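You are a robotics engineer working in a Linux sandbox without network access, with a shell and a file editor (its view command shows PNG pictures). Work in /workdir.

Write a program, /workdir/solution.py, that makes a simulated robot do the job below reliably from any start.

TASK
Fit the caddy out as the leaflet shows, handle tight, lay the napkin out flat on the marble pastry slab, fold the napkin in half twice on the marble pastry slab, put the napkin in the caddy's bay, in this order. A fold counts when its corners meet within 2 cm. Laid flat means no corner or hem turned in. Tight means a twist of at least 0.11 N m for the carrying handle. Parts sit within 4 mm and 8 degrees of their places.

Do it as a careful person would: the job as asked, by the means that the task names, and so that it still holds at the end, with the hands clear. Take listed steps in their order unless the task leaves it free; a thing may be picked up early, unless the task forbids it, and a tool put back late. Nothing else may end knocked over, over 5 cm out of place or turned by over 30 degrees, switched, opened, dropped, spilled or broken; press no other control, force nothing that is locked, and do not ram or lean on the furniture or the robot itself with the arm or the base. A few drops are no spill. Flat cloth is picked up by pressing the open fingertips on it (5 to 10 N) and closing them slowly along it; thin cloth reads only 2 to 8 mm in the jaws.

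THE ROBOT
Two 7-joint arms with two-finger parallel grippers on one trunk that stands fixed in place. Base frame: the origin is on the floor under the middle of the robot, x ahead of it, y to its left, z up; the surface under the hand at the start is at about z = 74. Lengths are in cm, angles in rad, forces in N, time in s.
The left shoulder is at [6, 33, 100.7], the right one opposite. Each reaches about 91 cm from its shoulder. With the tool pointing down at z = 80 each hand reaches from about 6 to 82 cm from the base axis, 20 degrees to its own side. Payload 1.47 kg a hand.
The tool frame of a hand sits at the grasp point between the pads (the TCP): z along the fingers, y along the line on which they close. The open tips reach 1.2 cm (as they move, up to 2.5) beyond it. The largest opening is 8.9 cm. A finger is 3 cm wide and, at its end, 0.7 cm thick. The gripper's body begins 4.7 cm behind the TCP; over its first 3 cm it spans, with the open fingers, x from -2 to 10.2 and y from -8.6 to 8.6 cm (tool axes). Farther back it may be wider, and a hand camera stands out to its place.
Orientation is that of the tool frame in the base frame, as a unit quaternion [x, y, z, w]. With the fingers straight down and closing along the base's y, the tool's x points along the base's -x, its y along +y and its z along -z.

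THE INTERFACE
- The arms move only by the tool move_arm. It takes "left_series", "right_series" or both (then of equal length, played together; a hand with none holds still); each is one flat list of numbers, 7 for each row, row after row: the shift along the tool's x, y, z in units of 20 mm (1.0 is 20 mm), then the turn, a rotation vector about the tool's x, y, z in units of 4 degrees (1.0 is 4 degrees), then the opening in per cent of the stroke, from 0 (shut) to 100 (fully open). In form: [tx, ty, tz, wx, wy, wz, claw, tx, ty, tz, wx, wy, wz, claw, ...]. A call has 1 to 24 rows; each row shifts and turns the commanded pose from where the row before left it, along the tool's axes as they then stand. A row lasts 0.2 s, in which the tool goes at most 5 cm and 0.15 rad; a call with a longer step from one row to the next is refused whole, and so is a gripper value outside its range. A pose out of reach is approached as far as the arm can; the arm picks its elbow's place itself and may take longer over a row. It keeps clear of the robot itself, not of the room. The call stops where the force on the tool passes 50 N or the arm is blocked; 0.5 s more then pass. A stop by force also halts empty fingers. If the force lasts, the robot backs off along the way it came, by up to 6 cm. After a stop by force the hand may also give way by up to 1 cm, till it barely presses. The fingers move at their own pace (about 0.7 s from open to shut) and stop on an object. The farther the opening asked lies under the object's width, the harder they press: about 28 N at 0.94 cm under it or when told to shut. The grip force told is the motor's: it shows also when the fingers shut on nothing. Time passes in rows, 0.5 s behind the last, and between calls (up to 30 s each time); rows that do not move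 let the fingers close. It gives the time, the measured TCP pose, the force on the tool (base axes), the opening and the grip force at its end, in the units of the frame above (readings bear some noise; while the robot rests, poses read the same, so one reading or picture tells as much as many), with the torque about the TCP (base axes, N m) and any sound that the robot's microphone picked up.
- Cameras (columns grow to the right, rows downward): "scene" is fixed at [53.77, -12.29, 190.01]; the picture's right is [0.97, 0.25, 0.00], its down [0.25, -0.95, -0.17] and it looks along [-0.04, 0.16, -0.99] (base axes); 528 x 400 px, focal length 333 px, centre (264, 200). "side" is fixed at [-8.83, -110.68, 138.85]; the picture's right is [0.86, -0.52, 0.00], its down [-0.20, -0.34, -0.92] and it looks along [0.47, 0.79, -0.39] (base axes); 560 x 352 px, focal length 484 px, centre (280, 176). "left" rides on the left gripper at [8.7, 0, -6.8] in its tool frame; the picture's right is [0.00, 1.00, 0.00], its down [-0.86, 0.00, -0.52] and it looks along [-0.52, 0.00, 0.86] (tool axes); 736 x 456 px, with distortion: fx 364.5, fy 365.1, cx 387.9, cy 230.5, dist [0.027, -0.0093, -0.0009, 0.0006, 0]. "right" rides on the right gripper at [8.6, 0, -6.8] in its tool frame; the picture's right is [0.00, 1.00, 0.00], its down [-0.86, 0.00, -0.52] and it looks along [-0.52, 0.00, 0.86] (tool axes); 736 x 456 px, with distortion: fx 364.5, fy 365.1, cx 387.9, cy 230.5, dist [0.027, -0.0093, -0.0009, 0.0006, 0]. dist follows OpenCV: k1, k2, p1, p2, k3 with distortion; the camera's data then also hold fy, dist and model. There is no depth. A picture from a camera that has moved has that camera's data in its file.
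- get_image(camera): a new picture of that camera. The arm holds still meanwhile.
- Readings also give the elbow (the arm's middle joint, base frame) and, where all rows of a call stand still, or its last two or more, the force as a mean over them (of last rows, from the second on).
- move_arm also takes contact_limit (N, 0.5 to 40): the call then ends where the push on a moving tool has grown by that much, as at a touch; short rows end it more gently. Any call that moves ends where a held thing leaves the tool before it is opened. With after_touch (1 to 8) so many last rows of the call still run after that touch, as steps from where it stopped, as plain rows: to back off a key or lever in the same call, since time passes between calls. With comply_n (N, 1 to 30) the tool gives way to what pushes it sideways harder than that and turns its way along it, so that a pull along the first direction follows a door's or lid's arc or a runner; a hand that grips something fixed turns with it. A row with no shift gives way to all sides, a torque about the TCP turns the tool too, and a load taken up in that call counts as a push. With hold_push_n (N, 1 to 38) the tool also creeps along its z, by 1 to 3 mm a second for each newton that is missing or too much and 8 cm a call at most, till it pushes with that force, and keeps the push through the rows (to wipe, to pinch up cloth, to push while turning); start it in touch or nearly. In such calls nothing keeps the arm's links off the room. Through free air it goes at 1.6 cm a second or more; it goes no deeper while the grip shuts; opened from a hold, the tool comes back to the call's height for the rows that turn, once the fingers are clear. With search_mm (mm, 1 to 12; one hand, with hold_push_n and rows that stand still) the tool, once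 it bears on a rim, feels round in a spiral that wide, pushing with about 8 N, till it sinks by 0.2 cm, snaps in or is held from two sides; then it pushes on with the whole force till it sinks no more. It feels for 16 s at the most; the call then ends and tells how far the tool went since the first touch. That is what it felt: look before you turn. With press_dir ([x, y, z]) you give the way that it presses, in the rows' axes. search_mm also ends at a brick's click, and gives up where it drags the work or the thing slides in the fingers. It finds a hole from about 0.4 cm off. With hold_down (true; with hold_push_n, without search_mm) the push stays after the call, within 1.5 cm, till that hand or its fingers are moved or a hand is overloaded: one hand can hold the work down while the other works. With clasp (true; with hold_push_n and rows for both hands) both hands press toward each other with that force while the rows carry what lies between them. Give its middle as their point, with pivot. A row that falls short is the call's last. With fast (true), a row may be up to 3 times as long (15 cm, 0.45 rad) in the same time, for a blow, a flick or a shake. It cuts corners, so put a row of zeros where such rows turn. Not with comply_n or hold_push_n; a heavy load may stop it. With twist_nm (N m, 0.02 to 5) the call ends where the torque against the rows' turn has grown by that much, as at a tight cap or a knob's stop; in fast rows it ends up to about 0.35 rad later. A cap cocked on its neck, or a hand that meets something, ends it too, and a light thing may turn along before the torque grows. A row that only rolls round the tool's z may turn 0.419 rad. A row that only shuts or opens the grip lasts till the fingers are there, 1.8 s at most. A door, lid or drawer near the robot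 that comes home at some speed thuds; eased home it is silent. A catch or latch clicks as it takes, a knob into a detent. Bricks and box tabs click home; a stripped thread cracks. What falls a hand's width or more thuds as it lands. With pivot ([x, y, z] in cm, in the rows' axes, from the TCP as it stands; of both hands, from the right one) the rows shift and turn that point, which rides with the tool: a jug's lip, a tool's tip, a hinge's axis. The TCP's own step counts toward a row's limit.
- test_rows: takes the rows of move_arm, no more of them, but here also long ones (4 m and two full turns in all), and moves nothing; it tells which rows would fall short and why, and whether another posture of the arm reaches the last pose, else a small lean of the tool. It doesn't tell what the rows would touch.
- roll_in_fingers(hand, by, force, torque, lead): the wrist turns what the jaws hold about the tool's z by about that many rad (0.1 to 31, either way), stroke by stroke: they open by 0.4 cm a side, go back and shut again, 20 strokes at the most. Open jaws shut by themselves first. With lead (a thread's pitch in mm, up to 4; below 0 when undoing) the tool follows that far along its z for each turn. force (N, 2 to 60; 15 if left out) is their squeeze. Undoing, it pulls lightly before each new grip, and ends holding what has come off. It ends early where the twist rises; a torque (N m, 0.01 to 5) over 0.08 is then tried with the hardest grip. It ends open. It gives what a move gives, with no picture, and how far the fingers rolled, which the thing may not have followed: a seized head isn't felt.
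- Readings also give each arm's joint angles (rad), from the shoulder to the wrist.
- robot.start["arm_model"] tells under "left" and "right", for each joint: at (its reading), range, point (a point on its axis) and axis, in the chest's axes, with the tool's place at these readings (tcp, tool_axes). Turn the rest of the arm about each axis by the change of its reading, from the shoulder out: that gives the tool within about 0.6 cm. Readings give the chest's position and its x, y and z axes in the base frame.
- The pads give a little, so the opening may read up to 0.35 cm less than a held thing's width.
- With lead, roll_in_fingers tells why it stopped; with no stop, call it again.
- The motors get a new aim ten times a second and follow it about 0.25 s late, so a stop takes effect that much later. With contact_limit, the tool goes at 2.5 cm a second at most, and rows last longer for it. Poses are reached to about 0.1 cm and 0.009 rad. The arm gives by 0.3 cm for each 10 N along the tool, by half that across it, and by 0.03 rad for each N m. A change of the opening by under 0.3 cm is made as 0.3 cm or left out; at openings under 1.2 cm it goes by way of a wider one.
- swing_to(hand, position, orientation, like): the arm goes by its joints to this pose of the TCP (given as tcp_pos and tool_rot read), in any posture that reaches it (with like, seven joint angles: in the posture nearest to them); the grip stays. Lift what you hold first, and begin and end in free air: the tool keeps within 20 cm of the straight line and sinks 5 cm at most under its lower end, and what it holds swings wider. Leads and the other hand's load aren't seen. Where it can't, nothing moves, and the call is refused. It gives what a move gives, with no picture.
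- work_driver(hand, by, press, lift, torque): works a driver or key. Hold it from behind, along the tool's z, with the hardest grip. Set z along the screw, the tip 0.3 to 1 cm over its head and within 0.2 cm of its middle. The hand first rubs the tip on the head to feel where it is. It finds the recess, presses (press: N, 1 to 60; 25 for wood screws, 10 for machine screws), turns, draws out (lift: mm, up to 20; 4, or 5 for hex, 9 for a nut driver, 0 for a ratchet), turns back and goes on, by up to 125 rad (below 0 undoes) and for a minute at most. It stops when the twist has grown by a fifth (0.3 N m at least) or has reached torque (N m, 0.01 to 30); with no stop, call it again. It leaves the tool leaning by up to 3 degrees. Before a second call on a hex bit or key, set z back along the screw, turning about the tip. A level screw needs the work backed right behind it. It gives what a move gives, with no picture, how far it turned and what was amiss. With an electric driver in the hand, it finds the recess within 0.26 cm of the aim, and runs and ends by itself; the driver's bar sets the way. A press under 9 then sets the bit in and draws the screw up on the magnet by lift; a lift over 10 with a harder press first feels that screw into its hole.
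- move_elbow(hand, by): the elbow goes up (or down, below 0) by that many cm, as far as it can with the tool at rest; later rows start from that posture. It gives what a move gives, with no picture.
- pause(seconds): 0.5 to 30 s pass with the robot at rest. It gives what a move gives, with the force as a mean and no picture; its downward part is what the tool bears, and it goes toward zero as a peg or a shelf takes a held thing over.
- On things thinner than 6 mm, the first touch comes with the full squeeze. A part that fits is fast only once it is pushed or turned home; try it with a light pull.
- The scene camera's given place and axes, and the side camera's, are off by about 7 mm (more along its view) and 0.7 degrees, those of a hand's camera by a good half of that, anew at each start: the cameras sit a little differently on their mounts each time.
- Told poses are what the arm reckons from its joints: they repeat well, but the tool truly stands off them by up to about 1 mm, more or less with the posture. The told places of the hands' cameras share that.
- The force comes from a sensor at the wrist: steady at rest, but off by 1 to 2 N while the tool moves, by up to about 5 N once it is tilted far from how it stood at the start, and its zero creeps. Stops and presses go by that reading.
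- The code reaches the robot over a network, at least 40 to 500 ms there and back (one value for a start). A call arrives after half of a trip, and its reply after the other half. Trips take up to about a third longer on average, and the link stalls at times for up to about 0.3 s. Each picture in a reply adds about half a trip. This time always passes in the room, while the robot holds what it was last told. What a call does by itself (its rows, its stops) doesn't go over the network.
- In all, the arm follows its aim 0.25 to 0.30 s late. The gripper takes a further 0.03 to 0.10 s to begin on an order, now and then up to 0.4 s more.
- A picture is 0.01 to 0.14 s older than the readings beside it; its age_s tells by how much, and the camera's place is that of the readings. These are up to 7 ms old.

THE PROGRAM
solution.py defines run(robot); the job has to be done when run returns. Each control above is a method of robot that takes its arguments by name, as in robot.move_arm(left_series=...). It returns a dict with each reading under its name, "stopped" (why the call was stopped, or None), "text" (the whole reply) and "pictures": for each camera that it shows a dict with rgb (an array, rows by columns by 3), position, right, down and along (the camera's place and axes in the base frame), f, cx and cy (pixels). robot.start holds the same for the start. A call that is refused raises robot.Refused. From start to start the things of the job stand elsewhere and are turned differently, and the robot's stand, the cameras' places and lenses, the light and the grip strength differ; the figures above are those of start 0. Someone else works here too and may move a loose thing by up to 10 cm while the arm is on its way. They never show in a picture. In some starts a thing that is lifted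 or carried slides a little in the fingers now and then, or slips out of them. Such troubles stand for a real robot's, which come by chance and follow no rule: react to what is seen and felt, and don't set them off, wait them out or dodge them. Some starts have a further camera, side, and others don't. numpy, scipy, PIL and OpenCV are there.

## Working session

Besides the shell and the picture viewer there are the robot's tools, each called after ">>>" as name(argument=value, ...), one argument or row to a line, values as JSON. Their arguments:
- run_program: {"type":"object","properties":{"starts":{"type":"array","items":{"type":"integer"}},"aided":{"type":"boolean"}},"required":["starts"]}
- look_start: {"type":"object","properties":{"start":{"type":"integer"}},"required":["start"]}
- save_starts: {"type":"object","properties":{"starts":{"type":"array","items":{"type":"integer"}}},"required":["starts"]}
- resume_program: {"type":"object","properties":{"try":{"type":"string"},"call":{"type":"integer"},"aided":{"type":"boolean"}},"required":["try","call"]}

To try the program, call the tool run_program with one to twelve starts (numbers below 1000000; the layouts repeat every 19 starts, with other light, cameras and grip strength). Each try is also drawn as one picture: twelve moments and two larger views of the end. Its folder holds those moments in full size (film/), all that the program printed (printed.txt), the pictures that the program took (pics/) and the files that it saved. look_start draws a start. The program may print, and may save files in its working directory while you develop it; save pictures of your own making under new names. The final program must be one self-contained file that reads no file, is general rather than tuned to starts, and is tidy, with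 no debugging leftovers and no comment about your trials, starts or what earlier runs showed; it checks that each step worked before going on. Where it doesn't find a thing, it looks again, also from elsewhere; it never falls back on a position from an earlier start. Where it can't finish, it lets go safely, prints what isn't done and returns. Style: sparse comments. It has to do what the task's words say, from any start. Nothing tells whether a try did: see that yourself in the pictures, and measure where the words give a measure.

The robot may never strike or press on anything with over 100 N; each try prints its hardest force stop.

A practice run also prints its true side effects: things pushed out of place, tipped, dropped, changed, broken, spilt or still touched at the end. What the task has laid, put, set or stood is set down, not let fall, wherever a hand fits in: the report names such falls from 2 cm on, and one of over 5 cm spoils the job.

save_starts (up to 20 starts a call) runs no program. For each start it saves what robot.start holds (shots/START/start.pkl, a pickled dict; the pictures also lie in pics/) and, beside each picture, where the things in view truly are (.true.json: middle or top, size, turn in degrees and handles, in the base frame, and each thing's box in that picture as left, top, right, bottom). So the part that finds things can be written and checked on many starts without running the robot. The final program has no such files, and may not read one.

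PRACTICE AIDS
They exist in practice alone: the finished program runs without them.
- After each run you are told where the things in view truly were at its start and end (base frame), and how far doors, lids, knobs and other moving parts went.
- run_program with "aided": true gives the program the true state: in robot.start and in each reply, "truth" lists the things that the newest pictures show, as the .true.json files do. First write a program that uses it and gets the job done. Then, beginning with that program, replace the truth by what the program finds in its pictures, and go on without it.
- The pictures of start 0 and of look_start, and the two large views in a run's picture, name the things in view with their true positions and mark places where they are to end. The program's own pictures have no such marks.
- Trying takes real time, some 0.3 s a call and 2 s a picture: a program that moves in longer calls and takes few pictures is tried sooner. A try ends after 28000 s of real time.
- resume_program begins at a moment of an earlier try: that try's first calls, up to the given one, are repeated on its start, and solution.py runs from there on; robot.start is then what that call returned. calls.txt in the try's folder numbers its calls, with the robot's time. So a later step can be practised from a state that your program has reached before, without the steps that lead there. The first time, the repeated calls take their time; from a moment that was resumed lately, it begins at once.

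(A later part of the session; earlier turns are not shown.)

```bash
cd /workdir; wc -l src/*.py; cat src/parts_do.py
```

```text
   837 src/cloth_do.py
   439 src/cloth_do_044.py
   531 src/cloth_do_056.py
   578 src/cloth_do_058.py
   634 src/cloth_do_060.py
   701 src/cloth_do_061.py
   744 src/cloth_do_062.py
   788 src/cloth_do_063.py
   784 src/cloth_do_064.py
   825 src/cloth_do_066.py
   257 src/cloth_see.py
   209 src/cloth_see_061.py
   257 src/cloth_see_063.py
   257 src/cloth_see_066.py
   446 src/core.py
   437 src/core_062.py
   437 src/core_064.py
   438 src/core_066.py
    34 src/dbg.py
    31 src/dbgc.py
    17 src/e1.py
    32 src/exp1.py
    28 src/exp10.py
    38 src/exp11.py
    38 src/exp12.py
    48 src/exp13.py
    61 src/exp14.py
    32 src/exp15.py
    40 src/exp16.py
    16 src/exp2.py
    13 src/exp3.py
    47 src/exp4.py
     9 src/exp5.py
    21 src/exp6.py
    19 src/exp7.py
    34 src/exp8.py
    18 src/exp9.py
    18 src/main.py
    17 src/main_066.py
   354 src/old_cloth_do.py
   452 src/parts_do.py
   434 src/parts_do_062.py
   461 src/parts_do_063.py
   465 src/parts_do_066.py
   235 src/parts_see.py
   236 src/parts_see_066.py
    14 src/res.py
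   205 src/room.py
   187 src/room_062.py
   205 src/room_066.py
   164 src/survey.py
   166 src/survey_066.py
    83 src/xl.py
   162 src/xlib.py
 14033 total
# ---------------------------------------------------------------- fitting the caddy out

# For each part: how far above its foot the fingertips end, and its width there.
GRASPS = {"handle": (6.8, 2.6), "salt shaker": (2.1, 3.4), "pepper shaker": (2.1, 3.4),
          "toothpick holder": (2.0, 2.8), "mustard pot": (1.8, 4.4), "lid": (1.25, 1.4)}
DEPTHS = dict.fromkeys(HOLES, 1.2) | {"handle": 0.8, "lid": 0.63}
# How far a part has to sink to be in its hole, and where to try for the hole.
SUNK = dict.fromkeys(HOLES, 0.6) | {"handle": 0.35, "lid": 0.3}
PECKS = [at(radius * ray(2 * np.pi * i / count), 0) for radius, count in ((0, 1), (0.2, 6), (0, 1), (0.4, 9)) for i in range(count)]
# Heights over the table of the table, the board, the bay's floor, the caddy's top, and of the handle in its block.
LEVELS, BLOCK = np.array([0.0, 1.0, CADDY_TOP - BAY_DEPTH, CADDY_TOP]), 1.8
LEVEL = np.eye(3)[:2]
# How far the fingers may stand off a part's axis: to set it upright, and only to move it while it lies.
COCKS, CROSSWISE = (0, 0.2, -0.2, 0.35, -0.35, 0.55, 0.7, -0.55, -0.7), (1.57, -1.57, 1.25, -1.25, 1.9, -1.9)
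HOVER = 3.2
TWIST, PITCH_MM = 0.16, 1.0


def percent(width):
    return min(100 * width / STROKE, 100)


class Fitter:
    """Puts the parts into the caddy with one hand, in the leaflet's order."""

    def __init__(self, rig, room, slab, views):
        self.rig, self.room, self.slab, self.hand = rig, room, slab, "left"
        self.top, self.caddy = rig.table + CADDY_TOP, None
        self.places, self.hints, self.seated = {}, {}, set()
        self.load, self.tight = None, False
        self.find_caddy([view for view in views if view.hand])

    def free_holes(self):
        return [name for name in HOLES if name not in self.seated]

    def seat(self, name):
        if name == "lid":
            return Place(self.seat("mustard pot").along(SHAPES["mustard pot"].height - DEPTHS[name]))
        return Place(at(self.caddy.world((HOLES[name][0], HOLE_ROW)), self.top - DEPTHS[name]))

    def in_seat(self, name, place):
        offset = place.foot - self.seat(name).foot
        return norm(offset[:2]) < 0.4 and abs(offset[2]) < (0.7 if name == "handle" else 0.3) and place.tilt < 0.1

    def note_caddy(self, caddy):
        self.caddy = caddy
        width, length = CADDY
        for name, centre, size in (("row", (0, HOLE_ROW), (width, 5.8)), ("end", (0, 0.4 - length / 2), (width, 0.8)),
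                                   ("side", (width / 2 - 0.4, 0), (0.8, length)),
                                   ("other side", (0.4 - width / 2, 0), (0.8, length))):
            self.room.add("caddy " + name, Rect(caddy.world(centre), caddy.angle, size), self.top)
        for name in self.seated:
            self.note(name, self.seat(name))

    def shift_caddy(self, shift):
        self.note_caddy(Rect(self.caddy.centre + shift[:2], self.caddy.angle, CADDY))

    def note(self, name, place):
        shape, self.places[name] = SHAPES[name], place
        middle, lean = place.along(shape.height / 2), math.sin(place.tilt)
        self.room.add(name, Rect(middle, bearing(place.axis), (shape.height * lean, 0)),
                      max(place.along(shape.height)[2], place.foot[2]) + shape.radius * lean, shape.radius)

    def note_found(self, name, place):
        """Notes a loose part; an upright one stands on a surface of known height."""
        levels = self.rig.table + (np.array([BLOCK]) if name == "handle" else LEVELS)
        level = levels[np.argmin(abs(levels - place.foot[2]))]
        if place.tilt < 0.1 and abs(level - place.foot[2]) < 0.4 and not self.in_seat(name, place):
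            place = Place(at(place.along(SHAPES[name].height / 2), level))
            if name == "handle":
                self.room.add("block", Rect(place.foot, 0), level + 0.8, 3.2)
        self.note(name, place)

    def forget(self, name):
        if name in self.places:
            self.hints[name] = self.places.pop(name).along(SHAPES[name].height / 2)
        self.room.boxes.pop(name, None)
        self.seated.discard(name)

    def masked(self, view, before=None, but=()):
        """A picture without the known parts, or without those that stand before a place."""
        far = np.inf if before is None else norm(before - view.origin)
        return view.without([hull for name, place in self.places.items() for hull in SHAPES[name].hulls(place)
                             if name not in but and norm(place.along(SHAPES[name].height) - view.origin) < far])

    def find_caddy(self, views=()):
        first = self.caddy.centre if self.caddy else self.slab.centre + (0, 40)
        for spot in [None] * bool(views) + [first + shift for shift in ((0, 0), (10, -12), (-5, 15))]:
            if spot is not None:
                views = [self.room.view(self.hand, spot, 46, offset) for offset in ((-6, 0), (6, -12))]
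            caddy = find_caddy(views, self.rig.table, self.free_holes(), self.caddy)
            if caddy:
                return self.note_caddy(caddy)
        raise Failed("the caddy was not found")

    def follow_caddy(self, view, holes):
        """Fits the caddy anew to a close picture; tells whether it is there."""
        views, old = [self.masked(view)], self.caddy
        for steps, least in (((0,), 0.62), ((0, -0.7, 0.7, -1.4, 1.4), 0.5)):
            guesses = [Rect(old.centre + shift, old.angle, CADDY) for shift in lattice(steps, steps)]
            caddy, share = fit_caddy(views, guesses, self.rig.table, holes, 0.35)
            if share > least + 0.15 * (norm(caddy.centre - old.centre) > 0.5):
                self.note_caddy(caddy)
                return True
        return False

    def search(self, name, views, spot, half, floors, upright=False):
        grid = Grid(spot, half, 0.25 if half < 20 else 0.5, self.rig.table)
        free = self.room.distance(grid.points, [box for box in self.room.boxes if "leaflet" not in box]) > 0.5
        return SHAPES[name].search([self.masked(view) for view in views], grid, free & (grid.xy[..., 0] > 18),
                                   self.rig.table + np.array(floors), upright)

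    def sweep(self, spot):
        """Looks at a wide area from three sides; notes the parts that clearly stand there, and hints of the others."""
        views = [self.room.view(self.hand, spot + (ahead, 0), 46, offset)
                 for ahead, offset in ((4, (-8, -22)), (7, (5, 0)), (0, (-2, 20)))]
        for upright in (True, False):
            for name in [name for name in SHAPES if name not in self.places]:
                place = self.search(name, views, spot, 36, (0, 1, 1.7), upright)
                if upright and place.edges > 0.6 and place.score > 0.61:
                    self.note_found(name, place)
                elif not upright and place.score > 0.4:
                    self.hints[name] = place.along(SHAPES[name].height / 2)

    def study(self, name):
        """Looks closely at where a part was last seen, for the part in any position."""
        spot, seat = self.hints.pop(name), self.seat(name)
        out = self.rig.outward(self.hand, spot)
        views = [self.room.view(self.hand, spot, 30, 12 * ray(out + side)) for side in (-1.9, 0, 1.9)]
        place = SHAPES[name].settle([self.masked(view, seat.along(SHAPES[name].height / 2)) for view in views], seat,
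                                    (0.25, 0.25, 0.02), 0.25 * LEVEL, DEPTHS[name] + 0.02)
        if not (place.edges > 0.55 and place.score > 0.5 and self.in_seat(name, place)):
            place = self.search(name, views, spot, 14, [*LEVELS, seat.foot[2] - self.rig.table])
        if place.edges > 0.5 and place.score > 0.45:
            self.note_found(name, place)

    def locate(self, name):
        away = unit(self.caddy.centre - self.slab.centre)
        for shift in (None, 20 * away, (0, 0), 38 * away, 20 * away + (16, 0), 20 * away - (16, 0), -30 * away):
            if name not in self.places and shift is not None:
                self.hints.clear()
                self.sweep(self.caddy.centre + shift)
            for other in [other for other in SHAPES if other in self.hints]:
                self.study(other)
            if name in self.places:
                return self.places[name]
        raise Failed(f"the {name} was not found")

    def best_pose(self, name, feet, turns, held, front, floor, cost=0.0):
        """Of the poses that put a held part's foot at these places, turned so, the one with most room."""
        rig, hand = self.rig, self.hand
        axes = turns @ held[1].T
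        positions = feet - axes @ held[0]
        margin = np.minimum(self.room.margins(hand, positions, axes, front, [name], floor),
                            self.room.margins(hand, positions + 6 * UP, axes, front, [name]))
        wrist = np.array([wrap(split(r)[1] - rig.outward(hand, p)) for p, r in zip(positions, axes)])
        margin = np.minimum(margin, 10 * (WRIST_RANGE - abs(wrist)))
        merit = np.minimum(margin, 0.3) * 8 + np.minimum(margin, 1.5) - cost - 0.03 * abs(wrist - rig.wrist(hand))
        best = np.argmax(merit)
        return merit[best], margin[best], (positions[best], axes[best])

    def setting(self, name, held, foot, floor):
        """The best pose to set a held part upright at a place, if possible with that place in sight."""
        turns = turn(np.outer(np.radians(np.arange(0, 360, 7.5)), UP))
        eyes = turns @ held[1].T @ (CAMERA - held[0]) + (HOVER + 1) * UP
        sight = self.room.distance(foot + np.linspace(0.3, 0.7, 8)[:, None] * eyes[:, None], [name]).min(1)
        return self.best_pose(name, foot, turns, held, finger_shape(GRASPS[name][1] + 0.9), floor, 0.6 * ramp(sight, 1, 0))

    def grasp(self, name, place, cocks):
        """The best way to take a part, as (merit, room left, pose, opening)."""
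        height, width = GRASPS[name]
        lowest = min(place.foot[2], place.along(SHAPES[name].height)[2]) - SHAPES[name].radius * math.sin(place.tilt)
        spins = bearing(place.axis) + np.radians(np.arange(0, 360, 10))
        turns, options = turn(swing(UP, place.axis)) @ turn(np.outer(spins, UP)), []
        for cock in cocks:
            frame, past = tool(0, cock).T, 0.25 * width * (abs(cock) > 1)
            held = (tip_length(width) - past) * UP - frame @ UP * (height + FINGER * abs(math.sin(cock))), frame
            if past:
                cost = abs(math.cos(cock)) + 3 * ((turns @ frame[2])[:, 2] + 1)
            else:
                fits = self.setting(name, held, self.seat(name).foot, self.top)[1] > 0.3
                cost = abs(cock) * (2 + 6 * (name == "handle")) + 0.8 * (not fits)
            for gap in (1.8, 1.0):
                options.append((*self.best_pose(name, place.foot, turns, held, finger_shape(width + gap), lowest,
                                                cost + 0.5 * (gap < 1.5)), width + gap))
        return max(options, key=lambda option: option[0])

    def take(self, name):
        """Grips a part where a last look shows it; gives its place."""
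        rig, hand, shape = self.rig, self.hand, SHAPES[name]
        before = self.places[name]
        ways = [self.grasp(name, before, COCKS)]
        if ways[0][1] < 0.1 and before.tilt > 1:
            ways.append(self.grasp(name, before, CROSSWISE))
        _, margin, (position, axes), opening = max(ways, key=lambda way: way[1])
        if margin < -0.7:
            raise Failed(f"there is no room to take the {name}")
        back = UP * (shape.height - GRASPS[name][0] + 3.0 if before.tilt < 1 else 6.0)
        self.room.reach(hand, (position + back, axes), percent(opening))
        view = self.masked(rig.look(hand), before.along(shape.height / 2), [name])
        place = shape.settle([view], before, (0.3, 0.15, 0.03) if before.tilt > 1e-4 else (0.3, 0.04, 0.002),
                             0.35 * LEVEL, 0.75 if name == "handle" else -1.0)
        if not place.shown or norm(place.foot - before.foot) > 0.9:
            raise Halted(f"the {name} is not where it was")
        self.note(name, place)
        change = turn(swing(before.axis, place.axis))
        position, axes = place.foot + change @ (position - before.foot), change @ axes
        rig.go(hand, (position + back - 1.5 * UP, axes))
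        if rig.go(hand, (position, axes), step=0.6, contact_limit=4) and rig.pose(hand)[0][2] > position[2] + 0.6:
            raise Halted("the fingers met something")
        rig.go(hand, (None, None, 0))
        self.check_hold(name)
        return place

    def holds(self, name):
        return abs(self.rig.width(self.hand) - GRASPS[name][1] + 0.05) < 0.4

    def check_hold(self, name):
        if not self.holds(name):
            raise Halted(f"the {name} is not in the fingers")

    def held(self, place):
        """A part's foot and axes as seen from the tool."""
        position, axes = self.rig.pose(self.hand)
        return axes.T @ (place.foot - position), axes.T @ turn(swing(UP, place.axis))

    def placed(self, held):
        position, axes = self.rig.pose(self.hand)
        return Place(position + axes @ held[0], axes @ held[1][:, 2])

    def carry(self, name, held, pose):
        shape = SHAPES[name]
        load = [(*(held[0] + z * held[1][:, 2]), shape.radius) for z in np.arange(0, shape.height, 1.5)]
        front = np.concatenate([finger_shape(GRASPS[name][1]), load])
        self.room.travel(self.hand, pose, front, self.top + 1.0, [name], wanted=1.2)
        self.check_hold(name)

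    def inspect(self, name, held):
        """Looks at the held part and at where it goes; gives how it is held."""
        rig, shape = self.rig, SHAPES[name]
        view, expected = rig.look(self.hand), self.placed(held)
        clear = self.masked(view, expected.along(shape.height / 2), [name])
        place = shape.settle([clear], expected, (0.25, 0.03, 0.02 if name == "handle" else 0.004), 0.25 * view.pose[1].T[:1])
        if not place.shown or norm(place.foot - expected.foot) > 0.35:
            slid = [shape.refine([clear], Place(expected.along(-drop), expected.axis), (0.08, 0.3, 0.004), (8, 5, 3))
                    for drop in np.arange(0, 3.0, 0.3)]
            place = max([place, *slid], key=lambda fit: fit.edges + fit.score + 0.12 * (fit is place))
        if place.edges < 0.3:
            raise Halted(f"the {name} lies askew in the fingers")
        self.note(name, place)
        if name == "lid":
            seat = self.seat("mustard pot")
            pot = SHAPES["mustard pot"].settle([self.masked(view, but=["mustard pot"])], seat, (0.3, 0.04, 0.002),
                                               0.3 * LEVEL, DEPTHS["mustard pot"])
            if pot.edges > 0.5:
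                self.shift_caddy(pot.foot - seat.foot)
                return self.held(place)
        elif self.follow_caddy(view, self.free_holes()):
            return self.held(place)
        raise Halted("the caddy is not where it was")

    def press(self):
        self.rig.play({self.hand: [[0] * 7] * 7}, hold_push_n=6, press_dir=list(self.rig.pose(self.hand)[1].T @ -UP))

    def caught(self, free):
        """Whether the held part, just off what it bore on, is held from both sides; if so it is pressed home."""
        rig, (position, axes) = self.rig, self.rig.pose(self.hand)
        position, side, pushes = position + 0.3 * UP, at(unit(axes[:2, 1]), 0), []
        for shift in (0.3, -0.3):
            rig.go(self.hand, (position + 0.5 * shift * side,), (position + shift * side,), (), (), ())
            pushes.append((rig.force(self.hand) - free) @ side)
        rig.go(self.hand, (position + 0.3 * (pushes[0] + pushes[1]) / (abs(pushes[0]) + abs(pushes[1]) + 2) * side,))
        if caught := min(-pushes[0], pushes[1]) > 1.2:
            self.press()
        return caught

    def lower(self, name, held, foot, pecks):
        """Lowers the held part upright until it bears, at one place after another.

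        Gives None once it has sunk in, else how far over its seat it seems to bear.
        """
        rig, hand, heights = self.rig, self.hand, []
        axes, free = turn(swing(self.placed(held).axis, UP)) @ rig.pose(hand)[1], rig.force(hand)
        for shift in pecks:
            position = foot + shift - axes @ held[0]
            hover = position + (max([DEPTHS[name], *heights]) + 0.6) * UP
            rig.go(hand, rig.above(hand, hover[2] - rig.table), (hover, axes), (), step=1.5)
            rig.go(hand, (position - 3.0 * UP, axes), step=0.2, contact_limit=3)
            if self.placed(held).foot[2] - foot[2] > 0.25:
                self.press()
            self.check_hold(name)
            heights.append(height := self.placed(held).foot[2] - foot[2])
            if abs(height) < 0.25 or height < np.median(heights) - SUNK[name]:
                return None
            if (len(heights) == 1 or abs(height - DEPTHS[name]) > 0.12) and self.caught(free):
                return None
        return np.median(heights)

    def release(self, name):
        rig, hand = self.rig, self.hand
        self.load = None
        rig.move([{hand: (None, None, percent(max(rig.width(hand), GRASPS[name][1]) + 0.9)), "rows": 3}])
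        height = rig.pose(hand)[0][2] - rig.table + SHAPES[name].height - GRASPS[name][0] + 3.0
        rig.go(hand, rig.above(hand, min(height, 20)), step=2.5)

    def tighten(self):
        """Screws the handle in, if the fingers are in line with it."""
        rig, rolled, self.load = self.rig, 0.0, None
        for _ in range(3 * (norm(split(rig.pose(self.hand)[1])[0]) < 0.08)):
            stopped = rig.call("roll_in_fingers", hand=self.hand, by=25, force=20, torque=TWIST, lead=PITCH_MM)
            rolled += abs(float(rig.state["fingers rolled"]))
            again, self.tight = self.tight, "torque asked for" in (stopped or "")
            if self.tight and (again or rolled > 12) or "nothing" in (stopped or ""):
                return

    def set_aside(self, name, held):
        """Sets a part down in the bay for another grip: upright, or lying so that its top is within reach."""
        rig, hand, shape, now = self.rig, self.hand, SHAPES[name], self.placed(held)
        spot = at(self.caddy.world(BAY_CENTRE), self.top - BAY_DEPTH)
        lying = now.tilt > 1 and (abs(held[1][2, 2]) < 0.55 or name == "handle")
        options = [] if lying else [self.setting(name, held, spot, spot[2])[::2]]
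        for angle in np.radians(np.arange(0, 360 * lying, 20)):
            axis = at(ray(angle), 0)
            place = Place(spot + shape.radius * UP - shape.height / 2 * axis, axis)
            change = turn((angle - bearing(now.axis)) * UP) @ turn(swing(now.axis, at(unit(now.axis[:2]), 0)))
            merit, _, pose = self.best_pose(name, place.foot, (change @ rig.pose(hand)[1] @ held[1])[None], held,
                                            finger_shape(GRASPS[name][1] + 0.9), spot[2])
            options.append((merit + self.grasp(name, place, (0.7, -0.7))[0], pose))
        position, axes = max(options, key=lambda option: option[0])[1]
        self.carry(name, held, (position + HOVER * UP, axes))
        rig.go(hand, (position - 1.5 * UP, axes), step=0.2, contact_limit=3)
        self.note(name, self.placed(held))
        self.load = None
        raise Halted(f"the {name} needs another grip")

    def put(self, name, taken):
        """Takes the held part into its seat. Where it bears too high or low, it has slid in the fingers."""
        rig, hand, held, axis = self.rig, self.hand, taken, taken[1][:, 2]
        _, margin, pose = self.setting(name, held, self.seat(name).foot, self.top)
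        if margin < 0.1 or abs(axis[2]) < 0.55:
            self.set_aside(name, held)
        for pecks in (PECKS[:1], PECKS[:8], PECKS):
            self.carry(name, held, (self.seat(name).along(DEPTHS[name] + HOVER) - pose[1] @ held[0], pose[1]))
            held = self.inspect(name, held)
            if (height := self.lower(name, held, self.seat(name).foot, pecks)) is None:
                self.note(name, self.placed(held))
                return self.shift_caddy(self.placed(held).foot - self.seat(name).foot)
            rig.go(hand, (rig.pose(hand)[0] + HOVER * UP,), step=1.5)
            if abs(height - DEPTHS[name]) > 0.12:
                held = taken[0] - max((taken[0] - held[0]) @ axis + height - DEPTHS[name], 0) * axis, taken[1]
        raise Halted(f"the {name} does not go in")

    def seen(self, name, view):
        """Where a picture shows a part that should sit in its place."""
        seat = self.seat(name)
        place = SHAPES[name].settle([self.masked(view, seat.along(SHAPES[name].height / 2), [name, "mustard pot"])],
                                    seat, (0.25, 0.25, 0.02), 0.25 * LEVEL, DEPTHS[name] + 0.02)
        return place

    def sits(self, name, view):
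        place = self.seen(name, view)
        return place.shown and self.in_seat(name, place)

    def confirm(self, name):
        """Checks with the hand just above it that a part sits in its place."""
        view = self.rig.look(self.hand)
        self.note(name, self.seat(name))
        holes = [hole for hole in self.free_holes() if hole != name]
        if holes and not self.follow_caddy(view, holes) or not self.sits(name, view):
            raise Halted(f"the {name} does not sit in its place")

    def misplaced(self):
        """Looks the fitted caddy over; gives the loose parts that show in their places from no side.

        The lid stands for the pot that it hides.
        """
        names = [name for name in SHAPES if name not in ("handle", "mustard pot")]
        self.room.park(OTHER[self.hand])
        for offset in ((0, -16), (0, 14), (-12, -8), (12, 8)):
            view = self.room.view(self.hand, self.caddy.world((0, HOLE_ROW - 3)), 36, offset @ self.caddy.axes)
            if not self.follow_caddy(view, []):
                self.find_caddy()
            shifts = [place.foot - self.seat(name).foot for name in SHAPES if (place := self.seen(name, view)).shown]
            if len(shifts) > 2:
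                self.shift_caddy(np.median(shifts, 0))
            if not (names := [name for name in names if not self.sits(name, view)]):
                break
        return names

    def recover(self, name):
        """Sets a part that is still held back where it came from, and gets the hand clear."""
        rig, hand = self.rig, self.hand
        if self.load and self.holds(name):
            held, (position, axes), place = self.load
            if self.room.wound(hand, 2.5):
                self.room.unwind(hand)
            self.carry(name, held, (position + 2.0 * UP, axes))
            rig.go(hand, (position - 0.5 * UP,), step=0.2, contact_limit=3)
            self.note(name, place)
        elif self.load:
            self.note(name, self.placed(self.load[0]))
        with suppress(Short):
            self.release(name)
        self.forget(name)
        self.room.straighten(hand)
        self.find_caddy()

    def fit(self, name):
        rig, hand = self.rig, self.hand
        if name == "handle" and self.tight:
            return
        entered = self.in_seat(name, self.locate(name))
        if entered and name != "handle":
            return
        place = self.take(name)
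        if not entered:
            self.load = self.held(place), rig.pose(hand), place
            self.put(name, self.load[0])
        if name == "handle":
            self.tighten()
        self.release(name)
        self.confirm(name)
        if name == "handle" and not self.tight:
            raise Halted("the handle is not tight")

    def fit_firmly(self, name):
        for again in range(10):
            try:
                if again:
                    self.recover(name)
                self.fit(name)
            except TROUBLES as trouble:
                self.rig.report(trouble)
                continue
            self.rig.report(f"the {name} is in its place")
            self.seated.add(name)
            return self.note(name, self.seat(name))
        with suppress(Halted):
            self.recover(name)
        raise Failed(f"the {name} could not be put in its place")

    def fit_out(self):
        """Fits the parts that are missing, until a look shows them all in their places."""
        for _ in range(3):
            for name in SHAPES:
                if name not in self.seated:
                    self.fit_firmly(name)
            if not (names := self.misplaced()):
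                return
            for name in names:
                self.forget(name)
        raise Failed("not shown in place: " + ", ".join(names))
```

View /workdir/runs/067_start1014/film.png

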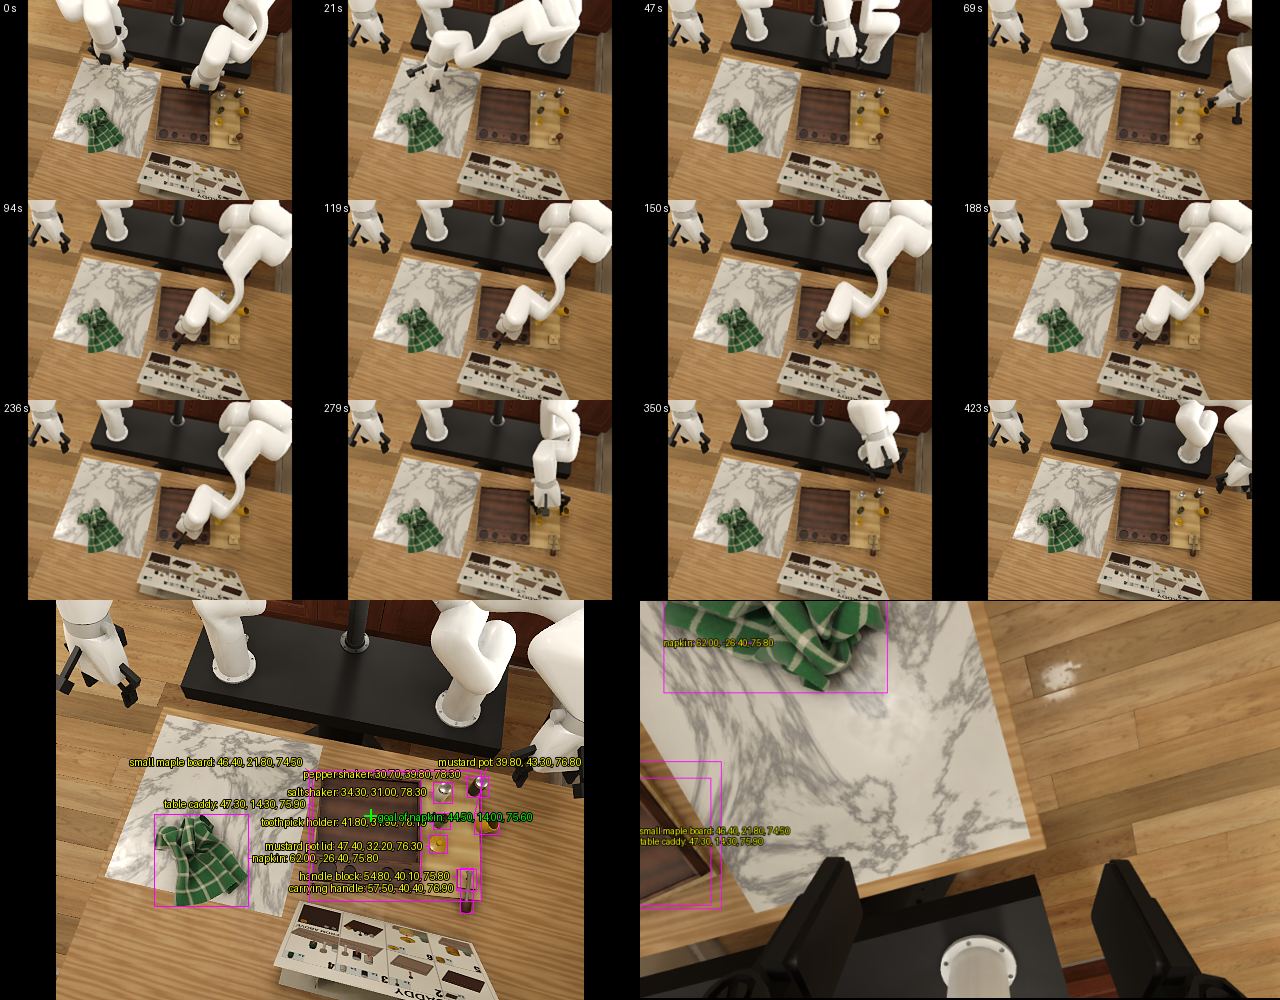

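```bash
cd /workdir; diff src/parts_do_063.py src/parts_do.py | grep -v "log(" | head -120; echo ======; diff src/core_062.py src/core.py | head -80; echo =====; diff src/parts_see_066.py src/parts_see.py; ls runs/067_start1014 runs/067_start1014/pics | head -50; sed -n 20,75p runs/067_start1014/calls.txt | cut -c1-220
```

```text
92d91
103d101
122d119
137d133
200d195
208d202
218d211
251d243
256d247
264d254
283d272
300d288
303d290
324d310
344d329
355d339
374d357
411a395,396
>             if self.room.wound(hand, 2.5):
>                 self.room.unwind(hand)
417c402,403
<         self.release(name)
---
>         with suppress(Short):
>             self.release(name)
418a405
>         self.room.straighten(hand)
441c428
<             with suppress(Halted):
---
>             try:
445,446c432,437
<                 self.seated.add(name)
<                 return self.note(name, self.seat(name))
---
>             except TROUBLES as trouble:
>                 self.rig.report(trouble)
>                 continue
>             self.rig.report(f"the {name} is in its place")
>             self.seated.add(name)
>             return self.note(name, self.seat(name))
======
37a38,41
> # What a new look and a new start may cure: a halted move, or a picture in which a fit finds nothing to work on.
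> TROUBLES = Halted, ValueError, IndexError
> 
> 
292,293c296,304
<         self.home = {hand: [*model[hand]["at"][:6], 0.0] for hand in HANDS}
<         self.table = 74.0
---
>         self.yaw = {hand: np.sign(model[hand]["axis"][0][2]) for hand in HANDS}
>         self.table, self.shortfalls = 74.0, 0
> 
>     @property
>     def time(self):
>         return self.state["time_s"]
> 
>     def report(self, news):
>         print(f"{self.time:.0f} s: {news}")
339,342c350
<         return View(self.picture(camera), *hand, white=self.white.get(camera))
< 
<     def picture(self, camera):
<         return self.robot.get_image(camera=camera)["pictures"][camera]
---
>         return View(self.robot.get_image(camera=camera)["pictures"][camera], *hand, white=self.white.get(camera))
418a427
>             self.shortfalls += 1
=====
39d38
<     find_caddy.info = score, share
runs/067_start1014:
calls.txt
film
film.png
pics
printed.txt
solution.py

runs/067_start1014/pics:
000_left.json
000_left.png
000_right.json
000_right.png
000_scene.json
000_scene.png
000_side.json
000_side.png
004_left.json
004_left.png
006_right.json
006_right.png
007_scene.json
007_scene.png
010_left.json
010_left.png
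012_right.json
012_right.png
018_left.json
018_left.png
021_left.json
021_left.png
026_right.json
026_right.png
030_right.json
030_right.png
039_left.json
039_left.png
043_left.json
043_left.png
046_left.json
046_left.png
050_left.json
050_left.png
054_left.json
054_left.png
057_left.json
057_left.png
061_left.json
061_left.png
068_left.json
20 31.2 s move_arm
21 32.4 s pause
22 32.6 s get_image
23 33.7 s move_arm
24 34.9 s pause
25 35.1 s get_image
26 36.6 s move_arm
27 39.5 s move_arm
28 40.7 s pause
29 43.6 s move_arm
30 47.4 s move_arm
31 48.6 s pause
32 48.8 s get_image
33 52.0 s move_arm
34 53.2 s pause
35 53.4 s get_image
36 56.5 s move_arm
37 57.7 s pause
38 57.9 s get_image
39 64.0 s move_arm
40 65.1 s pause
41 65.3 s get_image
42 67.8 s move_arm
43 69.0 s pause
44 69.1 s get_image
45 71.5 s move_arm
46 72.7 s pause
47 72.8 s get_image
48 78.1 s move_arm
49 79.2 s pause
50 79.4 s get_image
51 80.4 s move_arm
52 83.2 s move_arm
53 84.3 s move_arm
54 87.0 s move_arm
55 88.2 s pause
56 88.3 s get_image
57 89.9 s move_arm
58 91.9 s move_arm
59 94.0 s move_arm
60 95.7 s move_arm
61 97.4 s move_arm
62 98.2 s move_arm
63 99.5 s move_arm
64 101.0 s move_arm
65 102.2 s pause
66 102.4 s get_image
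67 104.0 s move_arm
68 106.0 s move_arm
69 108.1 s move_arm
70 109.8 s move_arm
71 111.5 s move_arm
72 112.3 s move_arm
73 113.6 s move_arm
74 115.3 s move_arm
75 117.4 s move_arm
```

```bash
cd /workdir; cat src/parts_see.py; sed -n '/^class Rig/,$p' src/core.py
```

```text
# ---------------------------------------------------------------- seeing the caddy and its parts

CADDY, CADDY_TOP = (26.0, 28.4), 2.8
BAY, BAY_CENTRE, BAY_DEPTH = (24.4, 21.0), (0, -2.85), 1.2
HOLE_ROW = 11.3
HOLES = {"handle": (-0.56, 0.38), "salt shaker": (-10.08, 1.76), "pepper shaker": (-5.32, 1.76),
         "toothpick holder": (3.85, 1.48), "mustard pot": (9.35, 2.29)}


def caddy_edges(eye, holes):
    """The rims of these holes and the caddy's outline, as seen from a place in its own frame."""
    corners = at(Rect((0, 0), 0, CADDY).corners(), 0)
    sides = [(a, b) for a, b in zip(corners, np.roll(corners, -1, 0))]
    points, ways = lines(*[(a - drop, b - drop) for a, b in sides
                           for drop in [1.8 * UP * (across(b - a) @ (eye - a)[:2] < 0)]], pitch=1.5)
    for x, radius in (HOLES[name] for name in holes):
        angles = np.linspace(0, 2 * np.pi, int(12 + 12 * radius), False)
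        out = at(np.stack([np.cos(angles), np.sin(angles)], 1), 0)
        points, ways = np.concatenate([points, (x, HOLE_ROW, 0) + radius * out]), np.concatenate([ways, np.cross(UP, out)])
    return points, ways


def fit_caddy(views, guesses, table, holes, leeway=1.0):
    fits = [fit_outline(views, guess, table + CADDY_TOP, lambda eye: caddy_edges(eye, holes),
                        (leeway, 0.04 * leeway, 0.04), (12, 7, 4, 2.5)) for guess in guesses]
    return max(fits, key=lambda fit: fit[2])[::2]


def find_caddy(views, table, holes, known=None):
    """The caddy's outline; its holes tell which way round it stands."""
    grid = Grid((52, 10), (42, 62), 0.5, table + CADDY_TOP - 0.4)
    votes = sum(view.sample((2 * view.paints["walnut"] - 1) * view.clear, grid.points) for view in views)
    rect, score = fit_rectangle(grid, votes / np.maximum(sum(view.sample(view.clear, grid.points) for view in views), 1),
                                CADDY, 1.5)
    angles = rect.angle + np.pi / 2 * np.arange(4)
    if known:
        angles = angles[abs(wrap(angles - known.angle)) < 0.9]
    caddy, share = fit_caddy(views, [Rect(rect.centre, angle, CADDY) for angle in angles] + [known] * bool(known), table, holes)
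    return caddy if share > (0.5 if score > 0.4 else 0.78) else None


def paint_map(views, paint, points, blur):
    """How much these points show a paint, and whether two pictures have them in sight."""
    seen = sum(view.sample(view.clear, points) for view in views)
    marks = sum(view.sample(cv2.blur(view.paints[paint] * view.clear, (blur, blur)), points) for view in views)
    return marks / np.maximum(seen, 2), seen > 1.5


def peaks(marks, apart, count):
    tops = np.where(marks == ndimage.maximum_filter(marks, int(apart)), marks, -1)
    return np.unravel_index(np.argsort(-tops.ravel())[:count], marks.shape)


def sideways(axis, toward):
    """Two directions square to an axis, the first as near to `toward` as can be."""
    second = unit(np.cross(axis, toward + (1e-4, 2e-4, 0)))
    return np.cross(second, axis), second


class Place:
    """Where a part is: the middle of its foot and the direction of its axis."""

    def __init__(self, foot, axis=UP, edges=0.0, colours=0.0):
        self.foot, self.axis = np.array(foot, float), unit(axis)
        self.edges, self.score = edges, 0.75 * edges + 0.25 * colours - max(0.25 - colours, 0)
        self.shown = edges > 0.4 and edges + colours / 2 > 0.55
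        self.tilt = math.acos(min(self.axis[2], 1.0))

    def along(self, height):
        return self.foot + height * self.axis


class Shape:
    """A turned part: its profile as (height, radius, paint up to the next point), and the rims that show.

    key is the (height, paint) that marks it standing, bar the (from, to, paint) that marks it lying.
    """

    def __init__(self, profile, rims, key, bar, crisp=99.0):
        self.profile = np.array([point[:2] for point in profile], float)
        self.height, self.radius = self.profile.max(0)
        self.rims, self.key, self.bar, self.crisp = rims, key, bar, crisp
        self.spots = {}
        for (z0, r0, paint), (z1, r1, _) in zip(profile, profile[1:]):
            if paint:
                inner, outer = self.spots.setdefault(paint, ([], []))
                length, upright = math.hypot(z1 - z0, r1 - r0), z1 - z0 > abs(r1 - r0)
                angles = np.linspace(-1.2, 1.2, 5) if upright else np.linspace(-np.pi, np.pi, 8, endpoint=False)
                for t in (0.15, 0.5, 0.85) if length > 1 else (0.5,):
                    z, r = z0 + t * (z1 - z0), r0 + t * (r1 - r0)
                    inner += [(z, r, a, (r0 - r1) * r, (z1 - z0) * r) for a in angles]
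                    rim = max(r0, r1) if upright else self.radius_at(z0 - 0.05)
                    outer += [(z, rim + 0.5, a) for a in ((-1.57, 1.57) if upright else (-1.57, -2.4, 3.14, 2.4, 1.57))]

    def radius_at(self, z):
        return np.interp(z, *self.profile.T, left=0, right=0)

    def hulls(self, place, grow=0.15):
        ring = np.array([ray(angle) for angle in np.arange(0, 6.3, 0.4)]) @ np.array(sideways(place.axis, UP))
        return [np.concatenate([place.along(z) + (r + grow) * ring for z, r in pair])
                for pair in zip(self.profile, self.profile[1:])]

    def likeness(self, views, feet, axes):
        """How well the pictures' colours fit the part in each of these places, up to 1."""
        sums = {paint: np.zeros((4, len(feet))) for paint in self.spots}
        for view in views:
            sight = unit(view.origin - feet - axes * self.height / 2)
            frame = np.stack([axes, *sideways(axes, sight)], 1)
            facing = (frame[:, :2] * sight[:, None]).sum(-1)
            for paint, groups in self.spots.items():
                for row, spots in zip((0, 2), groups):
                    z, r, angle, *normal = np.array(spots).T
                    pixels = view.project(feet[:, None] + np.stack([z, r * np.cos(angle), r * np.sin(angle)], 1) @ frame)
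                    weight = pixel_values(view.clear, pixels)
                    if normal:
                        weight = weight * np.maximum(facing @ [normal[0], normal[1] * np.cos(angle)], 0) ** 2
                    sums[paint][row] += (weight * pixel_values(view.paints[paint], pixels)).sum(1)
                    sums[paint][row + 1] += weight.sum(1)
        marks = [(inside + 0.1) / (seen + 0.4) - 0.7 * (paint != "cream") * (outside + 1.5) / (around + 2)
                 for paint, (inside, seen, outside, around) in sums.items()]
        return (np.mean(marks, 0) + np.min(marks, 0)) / 2

    def refine(self, views, place, spread, reaches=(12, 8, 5, 3), sunk=-1.0):
        """The place fitted to the part's edges; spread is the leeway (level, upward, tilt), sunk the hidden length."""
        middle, tilts = place.along(self.height / 2), np.array(sideways(place.axis, UP))

        def moved(shift):
            axis = unit(place.axis + shift[3:] @ tilts)
            return middle + shift[:3] - axis * self.height / 2, axis

        def curves(view, shift):
            foot, axis = moved(shift)
            frame = np.array([axis, *sideways(axis, view.origin - foot)])
            eye = frame @ (view.origin - foot)
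            rings = {(z, r) for z, r in self.profile if z <= self.crisp} | set(self.rims)
            spots = [(z, r, a, 0, (z, r) in self.rims) for z, r in sorted(rings)
                     for a in np.linspace(-np.pi, np.pi, int(16 * r), False)]
            for (z0, r0), (z1, r1) in zip(self.profile, self.profile[1:]):
                if r0 == r1 and eye[1] > 0.3 * abs(eye[0]):
                    spots += [(z, r0, side * math.acos(min(r0 / eye[1], 1)), 1, 0)
                              for z in np.arange(z0 + 0.25, z1 - 0.2, 0.5) for side in (-1, 1)]
            z, r, angle, straight, inner = np.array(spots).T
            local = np.stack([z, r * np.cos(angle), r * np.sin(angle)], 1)
            rays = local[:, None] + unit(eye - local)[:, None] * np.outer((1, -1), np.geomspace(0.1, 11, 30)).reshape(-1, 1)
            free = np.hypot(rays[..., 1], rays[..., 2]) > self.radius_at(rays[..., 0]) - 0.015
            shown = free[:, :30].all(1) & (free[:, 30:].all(1) | (inner > 0)) & (z > sunk)
            ways = np.stack([straight, (straight - 1) * np.sin(angle), (1 - straight) * np.cos(angle)], 1)

            def points(shift):
                foot, axis = moved(shift)
                return foot + local[shown] @ np.array([axis, *sideways(axis, frame[1])])

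            return points, ways[shown] @ frame

        level, upward, tilt = spread
        shift, share = fit_edges(views, curves, (level, level, upward, tilt * max(place.axis[2], 0.4), tilt), reaches)
        foot, axis = moved(shift)
        return Place(foot, axis, share, self.likeness(views, foot[None], axis[None])[0])

    def settle(self, views, place, spread, ways, sunk=-1.0):
        """The best of the fits that begin at a place and a step to each side of it."""
        steps = lattice(*[(0, -1, 1)] * len(ways))
        fits = [self.refine(views, Place(place.foot + step @ ways, place.axis), spread, (8, 5, 3), sunk) for step in steps]
        return max(fits, key=lambda fit: fit.edges - 0.05 * norm(fit.foot - place.foot))

    def nearby(self, views, place):
        for span in (0.6, 0.1):
            steps = at(lattice(*[np.linspace(-span, span, 13)] * 2), 0)
            feet = place.foot + steps
            marks = self.likeness(views, feet, np.tile(place.axis, (len(feet), 1)))
            place = Place(feet[np.argmax(marks - 0.01 * np.linalg.norm(steps, axis=1))], place.axis)
        return place

    def standing(self, views, grid, allowed, floor, tilt):
        """Likely places of the part on a floor, upright or at a tilt."""
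        height, paint = self.key
        z = floor + height * math.cos(tilt) + 0.3 * self.radius * math.sin(tilt)
        mark, seen = paint_map(views, paint, at(grid.xy, z), 9)
        mark = (mark - 0.8 * cv2.blur(mark, (int(7 / grid.step),) * 2)) * allowed * seen
        cells = peaks(mark, 2.5 / grid.step, 12 if tilt else 40)
        points = at(grid.xy[cells][:, None] + lattice(*[(-0.5, 0, 0.5)] * 2), z).reshape(-1, 3)
        angles = np.linspace(0, 2 * np.pi, 1 + int(20 * math.sin(tilt)), False)
        axes = np.tile([at(math.sin(tilt) * ray(angle), math.cos(tilt)) for angle in angles], (len(points), 1))
        feet = np.repeat(points, len(angles), 0) - height * axes
        marks = self.likeness(views, feet, axes) + 0.4 * np.repeat(mark[cells], 9 * len(angles))
        for _ in range(2 if tilt else 3):
            best = np.argmax(marks)
            marks[np.linalg.norm(feet - feet[best], axis=1) < 2.5] = -1
            yield self.refine(views, self.nearby(views, Place(feet[best], axes[best])),
                              (1.0, 0.5, 0.2 if tilt else 0.002), (7, 5, 3.5, 2.5))

    def lying(self, views, grid, allowed, floor):
        """Likely places of the part on its side."""
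        start, end, paint = self.bar
        middle, z = (start + end) / 2, floor + self.radius
        mark, seen = paint_map(views, paint, at(grid.xy, z), 1)
        window, angles, marks = Grid((0, 0), 5, grid.step, 0), np.arange(0, np.pi, 0.1), []
        for angle in angles:
            depth = Rect((0, 0), angle, (end - start, 2 * self.radius_at(middle))).margin(window.xy)
            inner, outer = depth > 0, abs(depth + 0.6) < 0.45
            marks.append(cv2.filter2D(mark, -1, inner / inner.sum() - outer / outer.sum()) * allowed * seen)
        cells = peaks(np.max(marks, 0), 3 / grid.step, 2)
        for xy, angle in zip(grid.xy[cells], angles[np.argmax(marks, 0)[cells]]):
            for axis, shift in itertools.product((at(ray(angle), 0), at(-ray(angle), 0)), (-0.5, 0, 0.5)):
                yield self.refine(views, Place(at(xy, z) + (shift - middle) * axis, axis), (1.0, 0.5, 0.2), (10, 7, 5, 3.5, 2.5))

    def search(self, views, grid, allowed, floors, upright):
        """The part's likeliest place within a map."""
        found = []
        for floor in floors:
            found += self.standing(views, grid, allowed, floor, 0)
            if not upright:
                found += self.lying(views, grid, allowed, floor)
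            if not upright and self.height < 2.5 * self.radius:
                found += self.standing(views, grid, allowed, floor, 0.5)
        return max(found, key=lambda place: place.score - 0.04 * (place.tilt > 0.02))


def shaker(paint, bar):
    return Shape([(0.06, 1.685, paint), (5.2, 1.685, None), (5.33, 1.49, "silver"), (6.24, 1.49, "silver"), (6.6, 0, None)],
                 [(5.33, 1.49), (6.24, 1.49)], (6.2, "silver"), bar)


SHAPES = {
    "handle": Shape([(0, 0.3, None), (0.8, 0.3, None), (0.801, 0.78, None), (1.08, 0.78, None), (1.3, 0.5, None),
                     (7.7, 0.5, None), (7.701, 0.9, None), (8.15, 1.285, "walnut"), (10.13, 1.285, "walnut"), (10.6, 0.9, "walnut"),
                     (10.601, 0, None)], [], (9.4, "walnut"), (0.2, 7.7, "silver")),
    "salt shaker": shaker("cream", (0, 6.2, "silver")),
    "pepper shaker": shaker("black", (0, 5.2, "black")),
    "toothpick holder": Shape([(0.05, 1.37, "green"), (4.53, 1.37, None), (4.531, 1.0, None), (6.0, 0.95, "dark"),
                               (6.2, 0, None)], [(4.53, 1.14)], (5.2, "dark"), (0, 4.5, "green"), 4.53),
    "mustard pot": Shape([(0.03, 2.19, "yellow"), (4.18, 2.19, "yellow"), (4.19, 1.87, "dark"), (4.2, 0, None)],
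                         [(4.19, 1.87)], (3.8, "dark"), (0, 4.2, "yellow"), 4.18),
    "lid": Shape([(0, 1.8, None), (0.62, 1.8, None), (0.621, 2.2, None), (0.8, 2.2, "yellow"), (1.15, 0.7, None),
                  (2.45, 0.7, None), (2.69, 0.52, None), (2.7, 0, None)], [(2.45, 0.7)], (1.0, "yellow"), (0, 1.2, "yellow"))}
class Rig:
    """The two arms and their cameras, addressed by poses in the base frame."""

    def __init__(self, robot):
        self.robot, self.state = robot, robot.start
        self.grip = dict.fromkeys(HANDS, 100.0)
        self.mount, self.white = {}, {}
        chest = np.array(robot.start["chest position"], float)
        model = robot.start["arm_model"]
        self.shoulder = {hand: chest + model[hand]["point"][0] for hand in HANDS}
        self.sense = {hand: -np.sign(np.dot(model[hand]["axis"][6], model[hand]["tool_axes"][2]))
                      for hand in HANDS}
        self.yaw = {hand: np.sign(model[hand]["axis"][0][2]) for hand in HANDS}
        self.table, self.shortfalls = 74.0, 0

    @property
    def time(self):
        return self.state["time_s"]

    def report(self, news):
        print(f"{self.time:.0f} s: {news}")

    def pose(self, hand):
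        return (np.array(self.state[hand + "_tcp_pos"], float),
                Rotation.from_quat(self.state[hand + "_tool_rot"]).as_matrix())

    def width(self, hand):
        return float(self.state[hand + "_gripper_width"])

    def force(self, hand):
        return np.array(self.state.get(hand + "_mean force", self.state[hand + "_ft_force"]), float)

    def outward(self, hand, point):
        return bearing(np.asarray(point)[:2] - self.shoulder[hand][:2])

    def wrist(self, hand):
        """How far the camera's side is turned from pointing away from the shoulder."""
        position, axes = self.pose(hand)
        joint = self.sense[hand] * self.state[hand + "_joint angles"][6]
        return joint + wrap(split(axes)[1] - self.outward(hand, position) - joint)

    def slack(self, hand, position, axes):
        """How much farther the arm could stretch, or fold, at this pose."""
        arm = position - 24.7 * axes[..., 2] - self.shoulder[hand]
        along = (arm * axes[..., 2]).sum(-1)
        stretch = np.hypot(along, np.sqrt((arm * arm).sum(-1) - along ** 2) - 7.6)
        return np.min([64.4 - stretch, np.linalg.norm(arm[..., :2], axis=-1) - 20.0, position[..., 0] - 21.0], axis=0)

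    def in_reach(self, hand, position, axes):
        """The nearest pose toward or away from the shoulder that the arm reaches."""
        shifts = np.arange(-40, 40, 0.5)
        positions = position + np.outer(shifts, at(ray(self.outward(hand, position)), 0))
        return positions[np.argmax(np.minimum(self.slack(hand, positions, axes), 0.6) - 0.01 * abs(shifts))], axes

    def call(self, name, **arguments):
        try:
            self.state = getattr(self.robot, name)(**arguments)
        except self.robot.Refused as refusal:
            raise Halted(str(refusal)) from refusal
        return self.state["stopped"]

    def look(self, camera):
        hand = ()
        if camera in HANDS:
            self.call("pause", seconds=0.5)
            hand = camera, self.pose(camera), self.width(camera), self.mount.get(camera)
        return View(self.robot.get_image(camera=camera)["pictures"][camera], *hand, white=self.white.get(camera))

    def leg(self, hand, start, end, wrist, step):
        """The poses between two poses, turning the way that the wrist can."""
        (p0, r0), (p1, r1) = start, end
        (swing0, heading0), (swing1, heading1) = split(r0), split(r1)
        spin = wrap(heading1 - heading0)
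        after = wrist + spin - wrap(self.outward(hand, p1) - self.outward(hand, p0))
        if abs(after) > max(np.pi, abs(wrist)) and abs(spin) > 0.15:
            spin, after = spin - math.copysign(2 * np.pi, after), after - math.copysign(2 * np.pi, after)
        tilt = norm(swing1 - swing0)
        turning = math.hypot(spin, tilt) + 0.3 * min(abs(spin), tilt)
        count = max(norm(p1 - p0) / step, turning / 0.145, 1)

        def pose_at(t):
            return p0 + t * (p1 - p0), turn(swing0 + t * (swing1 - swing0)) @ tool(heading0 + t * spin)

        return math.ceil(count - 1e-6), pose_at, after

    def trace(self, stations, step=4.5):
        """Each hand's (position, axes, grip) row by row, through stations that give hands such a triple.

        None keeps a value; a station may also give its own "step" and a least number of "rows".
        """
        hands = [hand for hand in HANDS if any(hand in station for station in stations)]
        trace = {hand: [(*self.pose(hand), self.grip[hand])] for hand in hands}
        wrist = {hand: self.wrist(hand) for hand in hands}
        for station in stations:
            legs = {}
            for hand in hands:
                given = tuple(station.get(hand, ())) + (None,) * 3
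                position, axes, grip = (old if new is None else new for old, new in zip(trace[hand][-1], given))
                rows, pose_at, wrist[hand] = self.leg(hand, trace[hand][-1][:2], (position, axes), wrist[hand],
                                                      station.get("step", step))
                legs[hand] = rows, pose_at, float(np.clip(grip, 0, 100))
            count = max(max(rows for rows, _, _ in legs.values()), station.get("rows", 1))
            for hand, (_, pose_at, grip) in legs.items():
                trace[hand] += [(*pose_at((i + 1) / count), grip) for i in range(count)]
        return trace

    def play(self, rows, **options):
        """Runs rows for one hand or both; tells whether they ended at a touch that was asked for."""
        total = len(next(iter(rows.values())))
        size = math.ceil(total / math.ceil(total / 24))
        for first in range(0, total, size):
            parts = {hand: part[first:first + size] for hand, part in rows.items()}
            self.grip.update({hand: part[-1][6] for hand, part in parts.items()})
            stopped = self.call("move_arm", **options, **{hand + "_series": [float(v) for row in part for v in row]
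                                                          for hand, part in parts.items()})
            if stopped and "left the tool" in stopped:
                raise Slipped(stopped)
            if stopped and ("passed its limit" in stopped or "blocked" in stopped):
                raise Halted(stopped)
            if stopped or "out of reach" in self.state["text"]:
                return bool(stopped)
        return False

    @staticmethod
    def rows(trace):
        return [[*(r0.T @ (p1 - p0) / 2), *(np.degrees(rotvec(r0.T @ r1)) / 4), grip]
                for (p0, r0, _), (p1, r1, grip) in zip(trace, trace[1:])]

    def possible(self, stations):
        """Asks the robot whether its arms could follow the stations."""
        series = {}
        for hand, trace in self.trace(stations).items():
            picks = np.unique(np.linspace(0, len(trace) - 1, 25).round().astype(int))
            series[hand + "_series"] = np.ravel(self.rows([trace[i] for i in picks])).tolist()
        try:
            return "fall short" not in self.robot.test_rows(**series)["text"]
        except self.robot.Refused:
            return True

    def move(self, stations, step=4.5, **options):
        traces = self.trace(stations, step)
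        touched = self.play({hand: self.rows(trace) for hand, trace in traces.items()}, **options)
        if not options and any(norm(self.pose(hand)[0] - trace[-1][0]) > 1.5 for hand, trace in traces.items()):
            self.shortfalls += 1
            raise Short("a pose is out of reach")
        return touched

    def go(self, hand, *stops, step=4.5, **options):
        return self.move([{hand: stop} for stop in stops], step, **options)

    def above(self, hand, height, grip=None):
        """The hand's pose, raised if it is lower than this over the table."""
        position, axes = self.pose(hand)
        return *self.in_reach(hand, at(position, max(position[2], self.table + height)), axes), grip

    def over(self, hand, spot, height, offset=(0, 0)):
        """The pose for a picture of a spot on the table."""
        eye = at(np.add(spot[:2], offset), self.table + height)
        return self.in_reach(hand, *aimed(eye, at(spot, self.table), self.outward(hand, spot)))

    def parked(self, hand):
        side = np.sign(self.shoulder[hand][1])
        return at(self.shoulder[hand][:2] + [34, 10 * side], self.table + 34), tool(0.3 * side, 0.25)
```

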